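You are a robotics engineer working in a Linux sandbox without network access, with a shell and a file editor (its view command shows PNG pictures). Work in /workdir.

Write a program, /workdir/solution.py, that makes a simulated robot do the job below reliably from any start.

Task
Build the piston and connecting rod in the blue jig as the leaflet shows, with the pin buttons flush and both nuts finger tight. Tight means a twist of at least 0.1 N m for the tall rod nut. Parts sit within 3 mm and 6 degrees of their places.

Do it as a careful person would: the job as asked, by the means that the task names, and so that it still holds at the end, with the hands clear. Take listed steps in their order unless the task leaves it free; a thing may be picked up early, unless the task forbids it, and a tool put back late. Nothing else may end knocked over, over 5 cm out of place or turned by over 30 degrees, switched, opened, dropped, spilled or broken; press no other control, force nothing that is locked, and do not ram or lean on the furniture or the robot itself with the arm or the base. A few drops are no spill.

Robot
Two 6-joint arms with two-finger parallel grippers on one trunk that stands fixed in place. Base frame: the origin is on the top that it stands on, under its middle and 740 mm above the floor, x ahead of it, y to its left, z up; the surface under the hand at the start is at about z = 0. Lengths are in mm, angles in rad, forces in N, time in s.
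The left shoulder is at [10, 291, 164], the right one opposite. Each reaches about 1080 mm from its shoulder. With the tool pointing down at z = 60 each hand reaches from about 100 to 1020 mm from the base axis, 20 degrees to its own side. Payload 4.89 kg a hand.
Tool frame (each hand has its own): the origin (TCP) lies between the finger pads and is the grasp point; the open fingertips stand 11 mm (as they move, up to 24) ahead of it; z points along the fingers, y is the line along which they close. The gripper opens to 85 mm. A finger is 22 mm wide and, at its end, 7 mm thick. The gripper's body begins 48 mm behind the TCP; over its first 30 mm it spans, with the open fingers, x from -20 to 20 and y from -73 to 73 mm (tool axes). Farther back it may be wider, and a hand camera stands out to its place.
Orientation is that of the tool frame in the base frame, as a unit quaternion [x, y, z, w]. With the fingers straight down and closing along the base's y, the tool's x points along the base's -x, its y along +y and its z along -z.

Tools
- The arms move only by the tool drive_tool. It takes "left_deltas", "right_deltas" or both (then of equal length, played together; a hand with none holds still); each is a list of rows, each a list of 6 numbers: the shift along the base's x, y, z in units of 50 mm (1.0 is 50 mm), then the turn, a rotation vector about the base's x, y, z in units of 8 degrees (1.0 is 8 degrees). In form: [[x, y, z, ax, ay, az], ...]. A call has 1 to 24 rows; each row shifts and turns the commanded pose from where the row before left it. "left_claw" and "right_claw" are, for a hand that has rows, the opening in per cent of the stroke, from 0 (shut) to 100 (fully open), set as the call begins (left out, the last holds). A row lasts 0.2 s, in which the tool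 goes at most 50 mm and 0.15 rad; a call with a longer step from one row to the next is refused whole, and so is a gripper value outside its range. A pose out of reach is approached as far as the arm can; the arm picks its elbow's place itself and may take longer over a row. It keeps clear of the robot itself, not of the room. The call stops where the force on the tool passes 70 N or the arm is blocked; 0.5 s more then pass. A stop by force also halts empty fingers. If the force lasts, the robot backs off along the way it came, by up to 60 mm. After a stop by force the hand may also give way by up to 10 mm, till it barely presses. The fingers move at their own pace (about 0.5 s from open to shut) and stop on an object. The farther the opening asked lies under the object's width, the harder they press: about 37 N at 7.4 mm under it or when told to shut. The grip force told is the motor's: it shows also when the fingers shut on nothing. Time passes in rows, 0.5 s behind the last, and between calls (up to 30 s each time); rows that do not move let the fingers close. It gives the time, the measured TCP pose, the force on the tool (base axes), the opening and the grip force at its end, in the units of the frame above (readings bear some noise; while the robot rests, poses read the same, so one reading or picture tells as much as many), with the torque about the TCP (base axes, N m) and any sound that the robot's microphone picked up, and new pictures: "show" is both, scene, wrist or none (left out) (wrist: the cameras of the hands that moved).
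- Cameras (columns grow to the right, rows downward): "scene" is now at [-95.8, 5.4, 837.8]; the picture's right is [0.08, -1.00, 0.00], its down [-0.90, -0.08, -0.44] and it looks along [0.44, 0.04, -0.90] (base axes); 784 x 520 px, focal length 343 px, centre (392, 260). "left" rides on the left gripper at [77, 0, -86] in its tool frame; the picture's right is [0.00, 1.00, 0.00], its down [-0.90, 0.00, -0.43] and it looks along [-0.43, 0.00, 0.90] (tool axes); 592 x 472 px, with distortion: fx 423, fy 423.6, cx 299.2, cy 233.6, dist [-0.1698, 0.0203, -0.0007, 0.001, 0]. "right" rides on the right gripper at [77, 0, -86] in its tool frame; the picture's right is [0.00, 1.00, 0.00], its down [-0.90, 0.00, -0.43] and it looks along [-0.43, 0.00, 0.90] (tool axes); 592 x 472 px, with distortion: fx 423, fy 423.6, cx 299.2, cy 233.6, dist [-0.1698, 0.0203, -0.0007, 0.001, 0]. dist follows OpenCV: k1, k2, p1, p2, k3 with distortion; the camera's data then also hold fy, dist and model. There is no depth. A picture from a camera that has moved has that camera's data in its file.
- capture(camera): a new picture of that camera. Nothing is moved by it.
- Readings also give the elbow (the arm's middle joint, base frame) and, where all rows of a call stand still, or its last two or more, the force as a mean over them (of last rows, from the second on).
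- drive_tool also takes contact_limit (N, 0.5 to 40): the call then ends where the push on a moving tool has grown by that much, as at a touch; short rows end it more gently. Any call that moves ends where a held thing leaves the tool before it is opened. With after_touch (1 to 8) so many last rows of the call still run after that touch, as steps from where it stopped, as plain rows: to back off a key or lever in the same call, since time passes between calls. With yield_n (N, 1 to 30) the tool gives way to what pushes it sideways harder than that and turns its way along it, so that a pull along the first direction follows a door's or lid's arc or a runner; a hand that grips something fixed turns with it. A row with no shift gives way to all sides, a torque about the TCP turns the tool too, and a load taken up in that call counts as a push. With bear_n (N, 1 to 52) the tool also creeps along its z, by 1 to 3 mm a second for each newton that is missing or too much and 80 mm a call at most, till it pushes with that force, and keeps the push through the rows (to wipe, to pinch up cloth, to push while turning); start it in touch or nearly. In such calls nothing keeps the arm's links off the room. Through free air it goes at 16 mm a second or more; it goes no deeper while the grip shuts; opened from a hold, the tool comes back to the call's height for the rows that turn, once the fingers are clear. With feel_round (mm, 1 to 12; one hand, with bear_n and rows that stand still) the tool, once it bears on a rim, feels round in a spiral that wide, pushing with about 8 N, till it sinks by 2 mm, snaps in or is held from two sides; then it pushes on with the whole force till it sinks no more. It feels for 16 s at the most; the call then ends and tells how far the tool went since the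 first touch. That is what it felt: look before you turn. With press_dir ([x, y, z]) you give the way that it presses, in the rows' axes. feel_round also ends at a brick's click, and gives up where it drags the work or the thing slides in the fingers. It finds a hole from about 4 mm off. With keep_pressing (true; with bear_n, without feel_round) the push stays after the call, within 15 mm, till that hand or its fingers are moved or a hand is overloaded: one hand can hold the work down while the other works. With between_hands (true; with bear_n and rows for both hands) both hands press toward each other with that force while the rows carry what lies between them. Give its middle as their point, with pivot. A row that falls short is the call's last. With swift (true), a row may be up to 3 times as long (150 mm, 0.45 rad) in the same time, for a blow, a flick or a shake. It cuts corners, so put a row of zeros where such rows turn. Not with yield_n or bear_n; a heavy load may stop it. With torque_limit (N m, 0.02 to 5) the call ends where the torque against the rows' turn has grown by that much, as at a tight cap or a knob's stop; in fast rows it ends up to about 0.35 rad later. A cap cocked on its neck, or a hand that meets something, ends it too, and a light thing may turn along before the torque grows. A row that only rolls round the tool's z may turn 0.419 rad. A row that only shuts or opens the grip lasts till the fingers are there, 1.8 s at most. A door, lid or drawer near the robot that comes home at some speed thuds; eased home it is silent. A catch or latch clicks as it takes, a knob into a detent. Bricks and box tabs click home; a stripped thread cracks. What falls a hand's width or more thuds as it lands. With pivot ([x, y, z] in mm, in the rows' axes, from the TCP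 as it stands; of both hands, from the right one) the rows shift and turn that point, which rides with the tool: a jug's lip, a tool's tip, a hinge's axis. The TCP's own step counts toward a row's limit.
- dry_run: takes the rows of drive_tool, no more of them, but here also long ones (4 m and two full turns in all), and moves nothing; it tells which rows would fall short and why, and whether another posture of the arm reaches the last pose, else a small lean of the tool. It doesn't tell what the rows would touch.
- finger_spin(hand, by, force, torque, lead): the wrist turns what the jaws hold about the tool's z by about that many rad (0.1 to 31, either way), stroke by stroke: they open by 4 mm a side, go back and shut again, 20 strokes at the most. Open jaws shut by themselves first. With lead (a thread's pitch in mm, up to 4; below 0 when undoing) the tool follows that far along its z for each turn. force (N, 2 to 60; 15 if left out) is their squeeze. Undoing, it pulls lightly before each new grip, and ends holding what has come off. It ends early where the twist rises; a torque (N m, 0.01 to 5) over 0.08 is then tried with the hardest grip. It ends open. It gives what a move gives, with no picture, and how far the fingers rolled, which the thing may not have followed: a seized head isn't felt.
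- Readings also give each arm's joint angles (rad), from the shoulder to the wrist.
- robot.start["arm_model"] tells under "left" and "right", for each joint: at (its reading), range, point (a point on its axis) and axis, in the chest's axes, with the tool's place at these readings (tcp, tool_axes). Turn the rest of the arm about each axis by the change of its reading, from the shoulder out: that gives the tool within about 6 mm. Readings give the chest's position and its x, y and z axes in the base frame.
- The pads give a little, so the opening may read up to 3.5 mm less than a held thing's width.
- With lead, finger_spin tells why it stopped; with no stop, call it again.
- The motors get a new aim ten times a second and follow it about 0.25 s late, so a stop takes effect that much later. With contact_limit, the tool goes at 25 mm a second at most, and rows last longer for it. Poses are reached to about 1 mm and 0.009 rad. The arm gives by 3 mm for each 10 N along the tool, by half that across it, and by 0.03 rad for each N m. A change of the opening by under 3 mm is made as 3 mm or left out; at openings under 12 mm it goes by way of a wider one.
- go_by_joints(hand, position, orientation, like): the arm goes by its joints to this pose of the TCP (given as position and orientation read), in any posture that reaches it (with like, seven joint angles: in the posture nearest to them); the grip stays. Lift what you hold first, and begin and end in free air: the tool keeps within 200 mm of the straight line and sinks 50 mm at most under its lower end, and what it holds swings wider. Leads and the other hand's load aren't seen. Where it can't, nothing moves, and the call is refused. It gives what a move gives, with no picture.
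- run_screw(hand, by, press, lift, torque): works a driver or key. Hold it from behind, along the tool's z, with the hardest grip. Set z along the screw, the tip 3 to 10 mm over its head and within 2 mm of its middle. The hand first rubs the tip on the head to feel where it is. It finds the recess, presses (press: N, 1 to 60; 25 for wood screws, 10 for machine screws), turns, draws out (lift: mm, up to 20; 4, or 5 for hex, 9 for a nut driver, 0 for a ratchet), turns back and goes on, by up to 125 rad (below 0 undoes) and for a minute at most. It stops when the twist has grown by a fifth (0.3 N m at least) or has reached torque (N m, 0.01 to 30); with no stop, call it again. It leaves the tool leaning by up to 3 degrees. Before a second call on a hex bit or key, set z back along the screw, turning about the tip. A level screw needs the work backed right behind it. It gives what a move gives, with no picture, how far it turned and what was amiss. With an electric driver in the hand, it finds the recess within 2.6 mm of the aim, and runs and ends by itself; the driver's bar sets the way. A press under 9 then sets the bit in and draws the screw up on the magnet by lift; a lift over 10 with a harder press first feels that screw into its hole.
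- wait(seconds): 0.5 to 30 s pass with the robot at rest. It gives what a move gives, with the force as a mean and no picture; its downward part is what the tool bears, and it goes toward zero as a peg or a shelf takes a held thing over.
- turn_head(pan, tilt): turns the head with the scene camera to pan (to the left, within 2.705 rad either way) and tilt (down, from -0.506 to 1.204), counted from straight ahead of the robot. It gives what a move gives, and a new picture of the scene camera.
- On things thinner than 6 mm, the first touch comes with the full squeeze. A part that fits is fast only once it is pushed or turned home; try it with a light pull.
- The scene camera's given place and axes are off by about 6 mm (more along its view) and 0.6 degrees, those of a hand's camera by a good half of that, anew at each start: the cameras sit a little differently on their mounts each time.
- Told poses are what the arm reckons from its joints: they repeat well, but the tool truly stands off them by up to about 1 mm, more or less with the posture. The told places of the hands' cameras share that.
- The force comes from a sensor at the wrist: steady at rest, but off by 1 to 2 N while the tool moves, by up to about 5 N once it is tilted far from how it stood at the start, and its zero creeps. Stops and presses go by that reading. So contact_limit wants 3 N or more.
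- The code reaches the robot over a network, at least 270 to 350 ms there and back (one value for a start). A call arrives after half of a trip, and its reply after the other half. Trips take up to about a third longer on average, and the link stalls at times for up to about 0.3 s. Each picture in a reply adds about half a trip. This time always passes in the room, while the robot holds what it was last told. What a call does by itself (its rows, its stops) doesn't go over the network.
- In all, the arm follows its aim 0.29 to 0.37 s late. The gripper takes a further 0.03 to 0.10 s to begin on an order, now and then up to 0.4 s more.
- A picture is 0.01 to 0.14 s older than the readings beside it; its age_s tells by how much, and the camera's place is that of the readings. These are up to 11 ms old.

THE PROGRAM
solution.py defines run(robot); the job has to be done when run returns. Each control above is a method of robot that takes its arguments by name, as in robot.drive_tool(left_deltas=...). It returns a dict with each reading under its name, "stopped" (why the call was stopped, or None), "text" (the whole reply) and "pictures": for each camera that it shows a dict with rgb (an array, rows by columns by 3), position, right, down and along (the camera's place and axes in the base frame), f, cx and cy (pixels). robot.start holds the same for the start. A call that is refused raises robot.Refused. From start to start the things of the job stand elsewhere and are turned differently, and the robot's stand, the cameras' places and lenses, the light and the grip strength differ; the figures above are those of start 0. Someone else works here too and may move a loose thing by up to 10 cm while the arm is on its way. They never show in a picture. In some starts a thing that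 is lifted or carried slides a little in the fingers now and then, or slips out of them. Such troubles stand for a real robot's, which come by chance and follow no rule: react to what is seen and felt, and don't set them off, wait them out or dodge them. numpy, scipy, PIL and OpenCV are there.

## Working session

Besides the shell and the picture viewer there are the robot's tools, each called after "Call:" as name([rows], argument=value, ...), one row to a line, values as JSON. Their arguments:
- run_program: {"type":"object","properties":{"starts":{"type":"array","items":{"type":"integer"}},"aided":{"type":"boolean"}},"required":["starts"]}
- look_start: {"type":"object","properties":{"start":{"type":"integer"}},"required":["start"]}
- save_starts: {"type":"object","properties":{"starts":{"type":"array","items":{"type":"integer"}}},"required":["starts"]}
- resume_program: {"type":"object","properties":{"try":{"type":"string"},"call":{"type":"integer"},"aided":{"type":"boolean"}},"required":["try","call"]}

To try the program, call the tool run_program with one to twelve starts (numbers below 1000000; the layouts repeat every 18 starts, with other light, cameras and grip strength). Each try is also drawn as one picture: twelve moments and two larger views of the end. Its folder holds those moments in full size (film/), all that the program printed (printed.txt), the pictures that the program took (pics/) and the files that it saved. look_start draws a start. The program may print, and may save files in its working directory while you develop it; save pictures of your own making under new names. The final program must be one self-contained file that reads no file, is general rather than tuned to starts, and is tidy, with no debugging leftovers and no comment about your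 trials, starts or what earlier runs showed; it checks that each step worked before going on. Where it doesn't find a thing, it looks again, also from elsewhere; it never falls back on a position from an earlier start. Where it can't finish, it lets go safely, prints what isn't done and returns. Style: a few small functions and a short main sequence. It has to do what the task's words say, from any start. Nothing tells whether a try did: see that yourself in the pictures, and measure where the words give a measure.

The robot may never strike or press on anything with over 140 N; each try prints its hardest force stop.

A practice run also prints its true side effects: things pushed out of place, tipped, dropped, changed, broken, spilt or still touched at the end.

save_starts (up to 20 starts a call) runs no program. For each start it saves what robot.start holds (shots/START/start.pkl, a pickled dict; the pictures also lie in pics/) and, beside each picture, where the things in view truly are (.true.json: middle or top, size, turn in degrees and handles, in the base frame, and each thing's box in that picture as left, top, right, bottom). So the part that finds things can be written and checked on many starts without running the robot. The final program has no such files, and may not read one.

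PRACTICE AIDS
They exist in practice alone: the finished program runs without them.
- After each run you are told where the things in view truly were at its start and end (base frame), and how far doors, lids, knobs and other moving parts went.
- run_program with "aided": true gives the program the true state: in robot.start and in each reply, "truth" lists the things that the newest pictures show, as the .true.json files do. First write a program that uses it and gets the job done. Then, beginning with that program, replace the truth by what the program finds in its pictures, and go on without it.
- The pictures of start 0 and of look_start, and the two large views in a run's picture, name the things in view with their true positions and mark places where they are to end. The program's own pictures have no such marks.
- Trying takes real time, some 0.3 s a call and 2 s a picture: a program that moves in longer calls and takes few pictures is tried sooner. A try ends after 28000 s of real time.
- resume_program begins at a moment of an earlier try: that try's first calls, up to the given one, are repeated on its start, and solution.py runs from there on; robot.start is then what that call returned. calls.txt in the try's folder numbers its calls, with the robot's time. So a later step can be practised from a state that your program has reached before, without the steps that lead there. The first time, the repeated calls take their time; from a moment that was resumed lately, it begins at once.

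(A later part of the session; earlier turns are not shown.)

Call:
run_program(starts=[1,12,15], aided=true)

```text
start 1: the program crashed; ended at 1126 s after 617 calls; force stops 0; side effects: pressed on wally- with the arm or base; picture: runs/019_start1/film.png
truly, at the start (base frame, mm): new piston middle [286.0, -147.0, 24.0], turned 133.0 degrees; connecting rod middle [21.0, -158.0, 80.0], turned 87.0 degrees; gudgeon pin middle [205.0, -339.0, 38.0], turned 75.0 degrees; bearing shell middle [197.0, 229.0, 32.0], turned 61.0 degrees; crankpin gauge middle [168.0, 176.0, 44.0], turned 61.0 degrees; bearing shell middle [223.0, 277.0, 24.0], turned 61.0 degrees; rod cap middle [312.0, 190.0, 30.0], turned 161.0 degrees; tall rod nut middle [300.0, 3.0, 8.0], turned -30.0 degrees
truly, at the end (base frame, mm): new piston middle [286.0, -147.0, 24.0], turned 133.0 degrees; connecting rod middle [21.0, -158.0, 80.0], turned 87.0 degrees; gudgeon pin middle [205.0, -339.0, 38.0], turned 75.0 degrees; pin button middle [151.0, -317.0, 38.0], turned -105.0 degrees; pin button middle [249.0, 117.0, 38.0], turned -119.0 degrees; bearing shell middle [197.0, 229.0, 32.0], turned 61.0 degrees; crankpin gauge middle [168.0, 176.0, 44.0], turned 61.0 degrees; bearing shell middle [223.0, 277.0, 24.0], turned 61.0 degrees; rod cap middle [312.0, 190.0, 30.0], turned 161.0 degrees; tall rod nut middle [95.0, -12.0, 7.0], turned 84.0 degrees; tall rod nut middle [300.0, 3.0, 8.0], turned -30.0 degrees; rod rack middle [21.0, -158.0, 51.0], turned 87.0 degrees; pin board middle [178.0, -332.0, 24.0], turned 75.0 degrees
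Setback: the left arm did not get there (stopped in row 9 (left hand): the arm was blocked; the commanded pose is now the measured one)
Setback: the right arm did not get there (stopped in row 9 (right hand): the arm was blocked; the commanded pose is now the measured one)
Setback: the left arm did not get there (stopped in row 9 (left hand): the arm was blocked (upper arm on something outside); the commanded po)
Setback: the right arm did not get there (stopped in row 9 (right hand): the arm was blocked; the commanded pose is now the measured one)
Setback: the left arm did not get there (stopped in row 9 (left hand): the arm was blocked; the commanded pose is now the measured one)
Setback: the right arm did not get there (stopped in row 9 (right hand): the arm was blocked (upper arm on something outside); the commanded p)
Setback: the left arm did not get there (stopped in row 9 (left hand): the arm was blocked; the commanded pose is now the measured one)
Setback: the right arm did not get there (stopped in row 9 (right hand): the arm was blocked; the commanded pose is now the measured one)
Setback: the left arm did not get there (stopped in row 9 (left hand): the arm was blocked; the commanded pose is now the measured one)
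Setback: the right arm did not get there (stopped in row 9 (right hand): the arm was blocked; the commanded pose is now the measured one)
Setback: the left arm did not get there (stopped in row 10 (left hand): the arm was blocked (upper arm on something outside); the commanded p)
Setback: the right arm did not get there (stopped in row 9 (right hand): the arm was blocked; the commanded pose is now the measured one)
Traceback (most recent call last):
  File "solution.py", line 1822, in run
    persist(cell, survey)
    ~~~~~~~^^^^^^^^^^^^^^
  File "solution.py", line 1716, in persist
    raise Unfinished("all attempts failed")
<run_path>.Unfinished: all attempts failed

start 12: the program ran to its end; ended at 219 s after 107 calls; force stops 0; side effects: none; picture: runs/019_start12/film.png
truly, at the start (base frame, mm): new piston middle [458.0, 214.0, 24.0], turned 92.0 degrees; connecting rod middle [294.0, 87.0, 80.0], turned -101.0 degrees; gudgeon pin middle [184.0, 248.0, 38.0], turned -90.0 degrees; bearing shell middle [286.0, -311.0, 32.0], turned -91.0 degrees; crankpin gauge middle [287.0, -251.0, 44.0], turned -91.0 degrees; bearing shell middle [285.0, -366.0, 24.0], turned -91.0 degrees; rod cap middle [312.0, -456.0, 18.0], turned -32.0 degrees; tall rod nut middle [139.0, -64.0, 7.0], turned 92.0 degrees; tall rod nut middle [327.0, -46.0, 8.0], turned -133.0 degrees; leaflet middle [550.0, -61.0, 133.0], turned -94.0 degrees; rod rack middle [294.0, 87.0, 51.0], turned -101.0 degrees
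truly, at the end (base frame, mm): new piston middle [458.0, 214.0, 24.0], turned 92.0 degrees; gudgeon pin middle [184.0, 248.0, 38.0], turned -90.0 degrees; bearing shell middle [286.0, -311.0, 32.0], turned -91.0 degrees; crankpin gauge middle [287.0, -251.0, 44.0], turned -91.0 degrees; bearing shell middle [285.0, -366.0, 24.0], turned -91.0 degrees; rod cap middle [312.0, -456.0, 18.0], turned -32.0 degrees; tall rod nut middle [139.0, -64.0, 7.0], turned 92.0 degrees; bearing board middle [241.0, -305.0, 24.0], turned -91.0 degrees; rod rack middle [294.0, 87.0, 51.0], turned -101.0 degrees; pin board middle [212.0, 248.0, 24.0], turned -90.0 degrees; leaflet middle [550.0, -61.0, 133.0], turned -94.0 degrees

start 15: the program ran to its end; ended at 224 s after 101 calls; force stops 0; side effects: none; picture: runs/019_start15/film.png
truly, at the start (base frame, mm): new piston middle [397.0, 239.0, 24.0], turned -176.0 degrees; connecting rod middle [307.0, 136.0, 80.0], turned -104.0 degrees; gudgeon pin middle [255.0, 293.0, 38.0], turned -64.0 degrees; bearing shell middle [315.0, -261.0, 32.0], turned -76.0 degrees; crankpin gauge middle [300.0, -203.0, 44.0], turned -76.0 degrees; bearing shell middle [329.0, -314.0, 24.0], turned -76.0 degrees; rod cap middle [453.0, -276.0, 18.0], turned 152.0 degrees; tall rod nut middle [295.0, 24.0, 18.0], turned -170.0 degrees; tall rod nut middle [185.0, 21.0, 7.0], turned -85.0 degrees; leaflet middle [586.0, 50.0, 133.0], turned -87.0 degrees; rod rack middle [307.0, 136.0, 51.0], turned -104.0 degrees; bearing board middle [270.0, -267.0, 24.0], turned -76.0 degrees; pin board middle [280.0, 305.0, 24.0], turned -64.0 degrees
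truly, at the end (base frame, mm): new piston middle [397.0, 239.0, 24.0], turned -176.0 degrees; connecting rod middle [307.0, 136.0, 80.0], turned -104.0 degrees; gudgeon pin middle [255.0, 293.0, 38.0], turned -64.0 degrees; pin button middle [200.0, -216.0, 38.0], turned 104.0 degrees; bearing shell middle [315.0, -261.0, 32.0], turned -76.0 degrees; crankpin gauge middle [300.0, -203.0, 44.0], turned -76.0 degrees; bearing shell middle [329.0, -314.0, 24.0], turned -76.0 degrees; rod cap middle [453.0, -276.0, 18.0], turned 152.0 degrees; tall rod nut middle [295.0, 24.0, 18.0], turned -170.0 degrees; tall rod nut middle [185.0, 21.0, 7.0], turned -85.0 degrees; rod rack middle [307.0, 136.0, 51.0], turned -104.0 degrees; pin board middle [280.0, 305.0, 24.0], turned -64.0 degrees; bearing board middle [270.0, -267.0, 24.0], turned -76.0 degrees; leaflet middle [586.0, 50.0, 133.0], turned -87.0 degrees
```

```bash
cd /workdir; ls; ls runs | tail -20; wc -l src/*
```

```text
pics
runs
shots
solution.py
src
start0
work
015_start2
015_start3
015_start4
015_start5
015_start6
015_start7
015_start8
015_start9
016_start13
016_start14
016_start15
016_start16
016_start17
017_start0
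017_start10
017_start4
018_start4
019_start1
019_start12
019_start15
  174 src/10_geometry.py
  126 src/20_models.py
  172 src/25_robot.py
  150 src/30_vision.py
  221 src/35_search.py
  240 src/40_arms.py
   99 src/50_find.py
  129 src/60_plan.py
  381 src/70_job.py
   57 src/90_main.py
    8 src/build.sh
   69 src/dev.py
 1826 total
```

```bash
cd /workdir; cat src/10_geometry* src/20_models* src/25_robot*
```

```text
"""Builds the piston and connecting rod in the blue jig, in the leaflet's order.

Lengths are in mm and angles in degrees; a pose is a 4 x 4 matrix. In the frames of the jig and of
the parts, x runs from tower to tower, y along the white line and z up.
"""
import heapq
from collections import namedtuple
from contextlib import suppress
from functools import cache, cached_property
from itertools import chain, islice, product

import cv2
import numpy as np
from numpy.linalg import inv, norm
from scipy.spatial import Delaunay, KDTree
from scipy.spatial.distance import cdist
from scipy.spatial.transform import Rotation


class Setback(Exception):
    """Something went wrong that another attempt may put right."""


class Unfinished(Exception):
    """The job cannot go on."""


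# ---------------------------------------------------------------- poses

def frame(position=(0, 0, 0), axes=np.eye(3)):
    pose = np.eye(4)
    pose[:3, :3], pose[:3, 3] = axes, position
    return pose


def shift(x=0, y=0, z=0):
    return frame((x, y, z))


def twist(v):
    """The pose for a shift v[:3] and a rotation vector v[3:]."""
    return frame(v[:3], cv2.Rodrigues(np.radians(np.asarray(v[3:], float)))[0])


def turn(axis, angle):
    return twist(np.eye(6)[3 + "xyz".index(axis)] * angle)


def step_between(a, b):
    """The shift and the rotation vector, along the base's axes, that lead from pose a to pose b."""
    return np.r_[b[:3, 3] - a[:3, 3], np.degrees(Rotation.from_matrix(b[:3, :3] @ a[:3, :3].T).as_rotvec())]


def stepped(pose, step):
    return frame(pose[:3, 3] + step[:3], twist(step)[:3, :3] @ pose[:3, :3])


def apart(a, b):
    """The distance and the angle between two poses."""
    step = step_between(a, b)
    return norm(step[:3]), norm(step[3:])


def line(a, b, pace=45):
    """The poses on the straight way from a to b, each a row of the drive tool from the last."""
    step = step_between(a, b)
    count = int(max(1, np.ceil(norm(step[:3]) / pace), np.ceil(norm(step[3:]) / 8.2)))
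    return [stepped(a, step * k / count) for k in range(1, count + 1)]


def raised(pose, height):
    return shift(z=max(height - pose[2, 3], 0)) @ pose


def apply(pose, points):
    return np.asarray(points, float) @ pose[:3, :3].T + pose[:3, 3]


def unit(v):
    return v / (norm(v, axis=-1, keepdims=True) + 1e-12)


def heading(v):
    return np.degrees(np.arctan2(v[1], v[0]))


def wrap(angle, period=360):
    return (angle + period / 2) % period - period / 2


# ---------------------------------------------------------------- shapes

class Shape:
    """A solid, as edges (two ends, the normals of the two faces) and as triangles that hide things."""

    def __init__(self, edges=(), sharp=(), triangles=()):
        self.edges = np.asarray(edges, float).reshape(-1, 4, 3)
        self.sharp = np.asarray(sharp, bool)
        self.triangles = np.asarray(triangles, float).reshape(-1, 3, 3)

    def __add__(self, other):
        return Shape(np.r_[self.edges, other.edges], np.r_[self.sharp, other.sharp],
                     np.r_[self.triangles, other.triangles])

    def at(self, pose):
        edges = self.edges @ pose[:3, :3].T
        edges[:, :2] += pose[:3, 3]
        return Shape(edges, self.sharp, apply(pose, self.triangles))

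    def twice(self):
        return self + self.at(turn("z", 180))

    def cloud(self, gap):
        """Points about `gap` apart all over the skin."""
        a, b, c = self.triangles.transpose(1, 0, 2)
        corners = np.repeat(self.triangles, 1 + (2 * norm(np.cross(b - a, c - a), axis=1) / gap ** 2).astype(int), 0)
        points = np.einsum("ij,ijk->ik", np.random.default_rng(0).dirichlet([0.6] * 3, len(corners)), corners)
        return points[np.unique(np.round(points / gap) @ (1e8, 1e4, 1), return_index=True)[1]]


def loft(rings, ends=True):
    """The skin over closed outlines that run anticlockwise as seen from the last of them."""
    a = np.asarray(rings, float)
    b = np.roll(a, -1, 1)
    side = unit(np.cross(b[1:] - a[:-1], a[1:] - b[:-1]))
    axis = unit(np.cross(a - a.mean(1, keepdims=True), b - a).sum((0, 1)))
    end = np.broadcast_to(axis, a[:1].shape)
    face = np.r_[-end, side, end]
    edges = np.r_[np.stack([a, b, face[:-1], face[1:]], 2).reshape(-1, 4, 3),
                  np.stack([a[:-1], a[1:], side, np.roll(side, 1, 1)], 2).reshape(-1, 4, 3)]
    triangles = [np.stack([a[:-1], b[:-1], b[1:]], 2), np.stack([a[:-1], b[1:], a[1:]], 2)]
    for ring in (a[0], a[-1]) if ends else ():
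        flat = (ring @ np.linalg.svd(axis[None])[2][1:].T).astype(np.float32)
        triangles += [ring[t] for t in Delaunay(flat, qhull_options="QJ").simplices
                      if cv2.pointPolygonTest(flat, flat[t].mean(0).tolist(), False) > 0]
    sharp = (edges[:, 2] * edges[:, 3]).sum(1) < np.cos(np.radians(35))
    return Shape(edges, sharp, np.concatenate([t.reshape(-1, 3, 3) for t in triangles]))


def box(x0, x1, y0, y1, z0, z1):
    return loft([[(x0, y0, z), (x1, y0, z), (x1, y1, z), (x0, y1, z)] for z in (z0, z1)])


def arc(radius, start, end, count):
    return [(radius * np.cos(a), radius * np.sin(a)) for a in np.radians(np.linspace(start, end, count))]


def lathe(profile, sides=24, ends=True):
    """A (radius, z) profile turned about z."""
    return loft([[(x, y, z) for x, y in arc(r, 0, 360, sides + 1)[:-1]] for r, z in profile], ends)


def slab(outline, y0, y1):
    """An anticlockwise (x, z) outline drawn out along y."""
    return loft([[(x, y, z) for x, z in outline] for y in (y1, y0)])


def bar(a, b, radius):
    """A round bar from a to b with its ends drawn out."""
    along = np.linalg.svd((b - a)[None])[2][::-1].T
    length = (b - a) @ along[:, 2]
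    ends = sorted([-0.7 * radius * np.sign(length), length + 0.7 * radius * np.sign(length)])
    return lathe([(radius, z) for z in ends], 8).at(frame(a, along))


def stroke(points, normals):
    """A line on a face: a painted mark or a hole's rim."""
    points = np.asarray(points, float)
    normals = np.broadcast_to(normals, points.shape)[:-1]
    return Shape(np.stack([points[:-1], points[1:], normals, normals], 1), np.ones(len(normals)))


def rim(radius, z, facing=1):
    return stroke([(x, y, z) for x, y in arc(radius, 0, 360, 21)], (0, 0, facing))


# ---------------------------------------------------------------- the things of the job

ALONG_Y = turn("x", -90)
PISTON_RADIUS, PIN_HALF, STUD_X, STUD_TOP, CAP_SEAT = 28.0, 21.2, 28.6, 33.2, 19.8
JIG_FLOOR, PIN_LEVEL, SPLIT_LEVEL = 36.0, 62.9, 151.0


def jig_shape():
    cheek = [(10.5, 131), (16.9, 131), (16.9, 142.8), (12.5, 142.8), (10.5, 138.2)]
    half = (slab([(35.6, 10), (50, 10), (50, 131), (31.1, 131), (31.1, 120.1), (35.6, 120.1)], -16.9, 16.9)
            + slab([(37.6, 131), (50, 131), (50, 142.8), (39.7, 142.8), (37.6, 138.2)], -10.5, 10.5)
            + slab(cheek, 31.1, 50).at(turn("z", -90)) + slab(cheek, -50, -31.1).at(turn("z", 90)))
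    for side in (-1, 1):
        half += lathe([(5.8, 10), (5.8, 13.8)], 6).at(shift(55.4, side * 51.3))
        half += stroke([(side * 1.2, 35.2, 10.05), (side * 1.2, 61, 10.05)], (0, 0, 1))
    return (half.twice() + box(-65.6, 65.6, -61.8, 61.8, 0, 10) + box(-35.1, 35.1, -35.1, 35.1, 10, JIG_FLOOR)
            + lathe([(33.9, JIG_FLOOR), (33.9, 41.9), (30, 41.9), (30, JIG_FLOOR)], 40, False))


def piston_shape():
    x, z = np.array(arc(8.2, 0, 360, 25)).T
    y = np.sqrt(PISTON_RADIUS ** 2 - x * x)
    boss = lathe([(7.5, 10.6), (12, 10.6), (12, 24.6)], 20, False).at(shift(z=26.9) @ ALONG_Y)
    bore = stroke(np.c_[x, y + 0.05, z + 26.9], unit(np.c_[x, y, 0 * x]))
    wall = lathe([(PISTON_RADIUS, 0), (PISTON_RADIUS, 48), (24.6, 48), (24.6, 8)], 40, False)
    return wall + (boss + bore).twice() + Shape(triangles=lathe([(27, 0), (27, 8)], 12).triangles)


def rod_shape():
    big_end = slab([(-37, 0), (-37, -19.8)] + arc(24.5, 234, 306, 7) + [(37, -19.8), (37, 0)]
                   + arc(19.2, 360, 180, 15), -10, 10)
    shank = slab([(-11.8, -22), (-7, -79), (7, -79), (11.8, -22)], -5.5, 5.5)
    eye = lathe([(8, -9.2), (12.1, -9.2), (12.1, 9.2), (8, 9.2)], 20, False).at(shift(z=-88) @ ALONG_Y)
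    stud = lathe([(3.85, 0), (3.85, STUD_TOP - 1.5), (2.75, STUD_TOP)], 14).at(shift(STUD_X))
    return big_end + shank + eye + stud.twice()


def pin_shape():
    profile = [(4.2, -PIN_HALF), (6.4, -PIN_HALF), (7.05, 1.4 - PIN_HALF)]
    return lathe(profile + [(r, -z) for r, z in profile[::-1]], 24, False).at(ALONG_Y) + Shape(
        triangles=lathe([(6, 2 - PIN_HALF), (6, PIN_HALF - 2)], 8).at(ALONG_Y).triangles)


def shell_shape():
    def band(inner, outer, y0, y1):
        return slab(arc(outer, 180, 360, 15) + arc(inner, 360, 180, 15), y0, y1)
    return band(16.9, 19, -11.1, 11.1) + band(16.9, 23.5, 11.1, 12.6).twice()


def cap_shape():
    half = [(36.7, 0), (36.7, CAP_SEAT)] + arc(24.8, 53, 69, 3) + [(8.9, 34.8)]
    holes = (rim(4.4, CAP_SEAT + 0.05) + rim(4.4, -0.05, -1)).at(shift(STUD_X)).twice()
    return slab(half + [(-x, z) for x, z in half[::-1]] + arc(19, 180, 0, 15), -9.8, 9.8) + holes


def nut_shape():
    hexagon = lathe([(7.55, 2), (7.55, 15.4)], 6)
    return lathe([(8.3, 0), (8.3, 1.5), (6.5, 2.3)], 20) + hexagon + rim(4.1, 15.45) + rim(4.1, -0.05, -1)


def rack_shape():
    post = (box(27.3, 47.9, -19.7, 19.7, 9.8, 95) + box(38, 47.9, -19.7, 19.7, 95, 102)
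            + box(27.3, 38, 11.7, 19.7, 95, 102) + box(27.3, 38, -19.7, -11.7, 95, 102))
    return box(-52, 52, -34, 34, 0, 9.8) + post.twice()


def vee_block(x, y, half, top, mouth, thick):
    outline = [(-half, 12), (half, 12), (half, top), (mouth, top), (0, top - mouth), (-mouth, top), (-half, top)]
    return slab(outline, -thick / 2, thick / 2).at(shift(x, y))


def button_post(x, y):
    return box(x - 9, x + 9, y - 6, y + 6, 12, 47)


SHAPES = {
    "jig": jig_shape(),
    "rack": rack_shape(),
    "pin board": box(-55, 55, -48, 48, 0, 12) + vee_block(28, 0, 17, 37.4, 9, 12) + button_post(-30, 12.2),
    "bearing board": (box(-85, 85, -95, 95, 0, 12) + vee_block(45, 55, 26.8, 39.3, 18.7, 14)
                      + vee_block(45, -5, 29, 38.7, 21, 14) + button_post(-55, 72.4)),
    "leaflet": slab([(-96, 4), (80, 4), (60, 269), (56, 269)], -210, 210),
    "piston": piston_shape(),
    "rod": rod_shape(),
    "pin": pin_shape(),
    "button": lathe([(7, 0), (7, 5), (4, 5), (4, 17)], 20).at(ALONG_Y),
    "shell": shell_shape(),
    "gauge": lathe([(16.7, -13), (16.7, 13)], 32).at(ALONG_Y),
    "cap": cap_shape(),
    "nut": nut_shape(),
}

# Where the holders keep their parts.
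KEPT = {
    "rod": ("rack", shift(z=114.5)),
    "pin": ("pin board", shift(28, 0, 38.3)),
    "first button": ("pin board", shift(-30, 0.2, 37.6) @ turn("x", 4)),
    "second button": ("bearing board", shift(-55, 60.4, 37.6) @ turn("x", 4)),
    "lower shell": ("bearing board", shift(45, -5, 44.3)),
    "gauge": ("bearing board", shift(45, 55, 44.3)),
    "upper shell": ("bearing board", shift(45, -60, 12) @ turn("y", 180)),
}


def kind_of(name):
    return name if name in SHAPES else name.split()[-1]


def shape_of(name):
    return SHAPES[kind_of(name)]


@cache
def skin(kind, fine):
    """Balls (x, y, z, radius) that cover a thing: mere points if fine, else few and with some slack."""
    size = norm(np.ptp(SHAPES[kind].triangles, axis=(0, 1)))
    gap = max(1.2, size / 150) if fine else max(7, size / 25)
    points = SHAPES[kind].cloud(gap)
    return np.c_[points, np.full(len(points), 0 if fine else 0.6 * gap)]


def skin_at(name, pose, fine=False):
    balls = skin(kind_of(name), fine)
    return np.c_[apply(pose, balls[:, :3]), balls[:, 3]]


# ---------------------------------------------------------------- the robot's shape

SIDES = {"left": 1, "right": -1}
ARM_BASE = np.array([60.0, 420.0, 164.0])
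UPPER_ARM, FOREARM, SIDE_STEP, WRIST_LINK, HAND_LENGTH, WIDE_OPEN = 425, 392, 134, 100, 242, 85
DOWN = turn("y", 180)
CAMERA = frame((77, 0, -86), np.array([[0, 1, 0], [-0.9019, 0, -0.432], [-0.432, 0, 0.9019]]).T)
MAST = [(np.array(a, float), np.array(b, float), radius) for a, b, radius in (
    ((0, 0, 0), (-10, 0, 55), 52), ((-40, 0, 98), (56, 0, 98), 28), ((11, 0, 107), (-170, 0, 830), 20))]
TABLE = np.array([[0, 0, -1e8, 1e8]])


def tip_reach(opening):
    """How far the fingertips stand ahead of the TCP."""
    return np.sqrt(57.5 ** 2 - (opening / 2 - 5.5) ** 2) - 33


def hand_boxes(opening):
    """Half of the hand, as x, y and z ranges in the tool's frame: pad, its back, knuckle, palm, camera."""
    y, tip = opening / 2, tip_reach(opening)
    return np.array([(-11, 11, y, y + 7.5, tip - 37.5, tip), (-7.5, 7.5, y + 7.5, y + 13.5, tip - 45, tip - 6),
                     (-19, 19, y + 2, y + 33, tip - 60, tip - 40), (-20, 20, 0, max(62, y + 31), -80, -48),
                     (-55, 101, 0, 16, -120, -84)])


def finger_shape(opening):
    """What the hand's own camera sees of it."""
    y, tip = opening / 2, tip_reach(opening)
    link = loft([[(x, b + d, z) for x, d in ((-20, 0), (20, 0), (20, 24), (-20, 24))]
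                 for b, z in ((3, -80), (y + 1, tip - 40))])
    return (box(*hand_boxes(opening)[0]) + box(-8, 8, y + 7.5, y + 14.5, tip - 40, tip - 5)
            + box(-19, 19, y + 2, y + 35, tip - 60, tip - 36) + link).twice()


def mirrored(pose, side):
    mirror = np.diag([1, SIDES[side], 1, 1])
    return mirror @ pose @ mirror


def posture_of(side, pose):
    """The arm's swing, the wrist's reach and height from the shoulder, and the hand's pitch, lean and roll."""
    pose = mirrored(pose, side)
    x, z = pose[:3, 0], pose[:3, 2]
    wrist = pose[:3, 3] - HAND_LENGTH * z - ARM_BASE
    swing = np.arctan2(wrist[1], wrist[0]) + np.arcsin(min(SIDE_STEP / norm(wrist[:2]), 1))
    ahead, outward = np.array([[np.cos(swing), np.sin(swing), 0], [-np.sin(swing), np.cos(swing), 0]])
    link = unit(np.cross(z, outward))
    wrist -= WRIST_LINK * link
    hand = np.arctan2(-link[2], link @ ahead), np.arcsin(z @ outward), np.arctan2(np.cross(link, x) @ z, -link @ x)
    return np.r_[np.degrees(swing), wrist @ ahead, wrist[2], np.degrees(hand)]


def pose_of(side, posture):
    swing, reach, height, pitch, lean, roll = posture
    wrist = frame(ARM_BASE) @ turn("z", swing) @ shift(reach, -SIDE_STEP, height) @ turn("y", pitch)
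    hand = shift(WRIST_LINK) @ turn("x", lean) @ turn("z", roll) @ DOWN @ shift(z=HAND_LENGTH)
    return mirrored(wrist @ hand, side)


def within_range(posture):
    _, reach, height, _, _, roll = posture
    return abs(roll) < 171 and reach > 0 and 157 < np.hypot(reach, height) < 795


def links(side, pose):
    """The arm as bars (two ends, radius): base, shoulder, upper arm, elbow, forearm, wrist, hand."""
    swing, reach, height = posture_of(side, pose)[:3]
    span = np.hypot(reach, height)
    rise = np.arctan2(height, reach) + np.arccos(
        np.clip((UPPER_ARM ** 2 + span ** 2 - FOREARM ** 2) / (2 * UPPER_ARM * span), -1, 1))
    x, z = UPPER_ARM * np.cos(rise), UPPER_ARM * np.sin(rise)
    joints = [(0, 0, -164), (0, 0, 0), (0, -138, 0), (x, -138, z), (x, -7, z), (reach, -7, height),
              (reach, -SIDE_STEP, height)]
    joints = np.r_[apply(frame(ARM_BASE) @ turn("z", swing), joints) * (1, SIDES[side], 1),
                   apply(pose, [(0, 0, -HAND_LENGTH), (0, 0, -115)])]
    hand = apply(pose, [(0, -48, -52), (0, 48, -52), (-30, 0, -100), (82, 0, -100), (0, 0, -52), (0, 0, 5)])
    return list(zip(joints, joints[1:], (75, 64, 55, 60, 45, 42, 42, 40))) + list(zip(hand[::2], hand[1::2], [24] * 3))


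def balls_along(bars):
    return np.concatenate([np.linspace(np.r_[a, radius], np.r_[b, radius], 2 + int(norm(b - a) / radius))
                           for a, b, radius in bars])


def box_gap(boxes, pose, balls):
    """The least distance from the boxes of a hand at `pose`, and their mirror images, to the balls."""
    points = (balls[:, :3] - pose[:3, 3]) @ pose[:3, :3]
    points[:, 1] = abs(points[:, 1])
    out = np.maximum(boxes[:, None, 0::2] - points, points - boxes[:, None, 1::2])
    return (norm(np.maximum(out, 0), axis=2) + np.minimum(out.max(2), 0) - balls[:, 3]).min(initial=99)


def ball_gap(some, others):
    return (cdist(some[:, :3], others[:, :3]) - some[:, 3:] - others[:, 3]).min(initial=99)


def swing_limits(side, pose, things):
    """How far an arm can swing before its shoulder's housing meets something tall, or might."""
    swing = posture_of(side, pose)[0]
    if "rack" not in things:
        return -165, max(swing, -5) + 1
    balls = np.concatenate([skin_at(*thing) for thing in things.items()])
    tall = balls[balls[:, 2] > 105, :2] * (1, SIDES[side]) - ARM_BASE[:2]
    met = heading(tall[norm(tall, axis=1) < 222].T) + 90
    return min(met[met < swing].max(initial=-185) + 20, swing - 1), max(met[met >= swing].min(initial=185) - 20, swing + 1)


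class Room:
    """What one arm has to keep clear of: the things, the mast, the other arm and itself."""

    def __init__(self, side, swings, things, other_links):
        self.side, self.swings, self.things, self.known = side, swings, things, {}
        self.robot = balls_along(MAST + other_links)
        self.rough = np.concatenate([TABLE] + [skin_at(*thing) for thing in things.items()])

    @cached_property
    def fine(self):
        points = [skin_at(*thing, True)[:, :3] for thing in self.things.items()]
        return KDTree(np.concatenate([np.zeros((0, 3))] + points), balanced_tree=False)

    def clearance(self, pose, opening, load=None):
        """How near the hand and its load come to the things; -99 where the arm cannot stand so."""
        posture = posture_of(self.side, pose)
        if not (within_range(posture) and self.swings[0] < posture[0] < self.swings[1]):
            return -99
        boxes, bars = hand_boxes(opening), links(self.side, pose)
        arm = balls_along(bars[2:8])[3:]
        whole = boxes if load is None else np.r_[boxes, [load]]
        if min(box_gap(whole, pose, np.r_[self.robot, balls_along(bars[:3])]), ball_gap(arm, self.robot)) < 12:
            return -99
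        near = self.rough[norm(self.rough[:, :3] - pose[:3, 3], axis=1) - self.rough[:, 3] < 220]
        gaps = [box_gap(whole[3:], pose, near), ball_gap(arm, self.rough[::3])]
        for part, radius in ((boxes[:2], 30), (boxes[2:3], 34)):
            gap = box_gap(part, pose, near)
            if gap < 4:
                middles = apply(pose, part[0].reshape(3, 2).mean(1) * [(1, 1, 1), (1, -1, 1)])
                points = self.fine.data[np.concatenate(self.fine.query_ball_point(middles, radius)).astype(int)]
                gap = min(box_gap(part, pose, np.r_[TABLE, np.c_[points, np.zeros(len(points))]]), 8)
            gaps.append(gap)
        return min(gaps)

    def crowding(self, poses, opening, least=0.3):
        """The cost of a tight fit at these poses: infinite where less than `least` is left."""
        cost = 0
        for pose in poses:
            key = np.round(pose * 50).astype(int).tobytes(), opening
                self.known[key] = self.clearance(pose, opening)
            if self.known[key] < least:
                return np.inf
            cost = max(cost, 60 / (1 + max(self.known[key], 0)))
        return cost

    def route(self, start, goal, opening, load):
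        """The lowest clear way up, across and down to the goal, or None."""
        for height in np.arange(max(min(start[2, 3], goal[2, 3]), 110), 600, 30):
            top = raised(goal, height)
            way = [raised(start, height)] + across_to(self.side, raised(start, height), top)
            if all(self.clearance(pose, opening, load) > 22 for pose in way[len(way) // 2::-1] + way[len(way) // 2:]):
                clear = all(self.clearance(pose, opening) > 0 for pose in line(top, goal, 30))
                return way + [top, goal] if clear else None
        return None


def across_to(side, start, goal):
    """The poses on the way from posture to posture, which leads round the base and unwinds the wrist."""
    a, b = posture_of(side, start), posture_of(side, goal)
    poses = [pose_of(side, posture) for posture in np.linspace(a, b, 9)]
    count = max(max(apart(p, q) / np.array([44, 8])) for p, q in zip(poses, poses[1:]))
    return [pose_of(side, posture) for posture in np.linspace(a, b, 2 + int(8 * count))[1:]]
```

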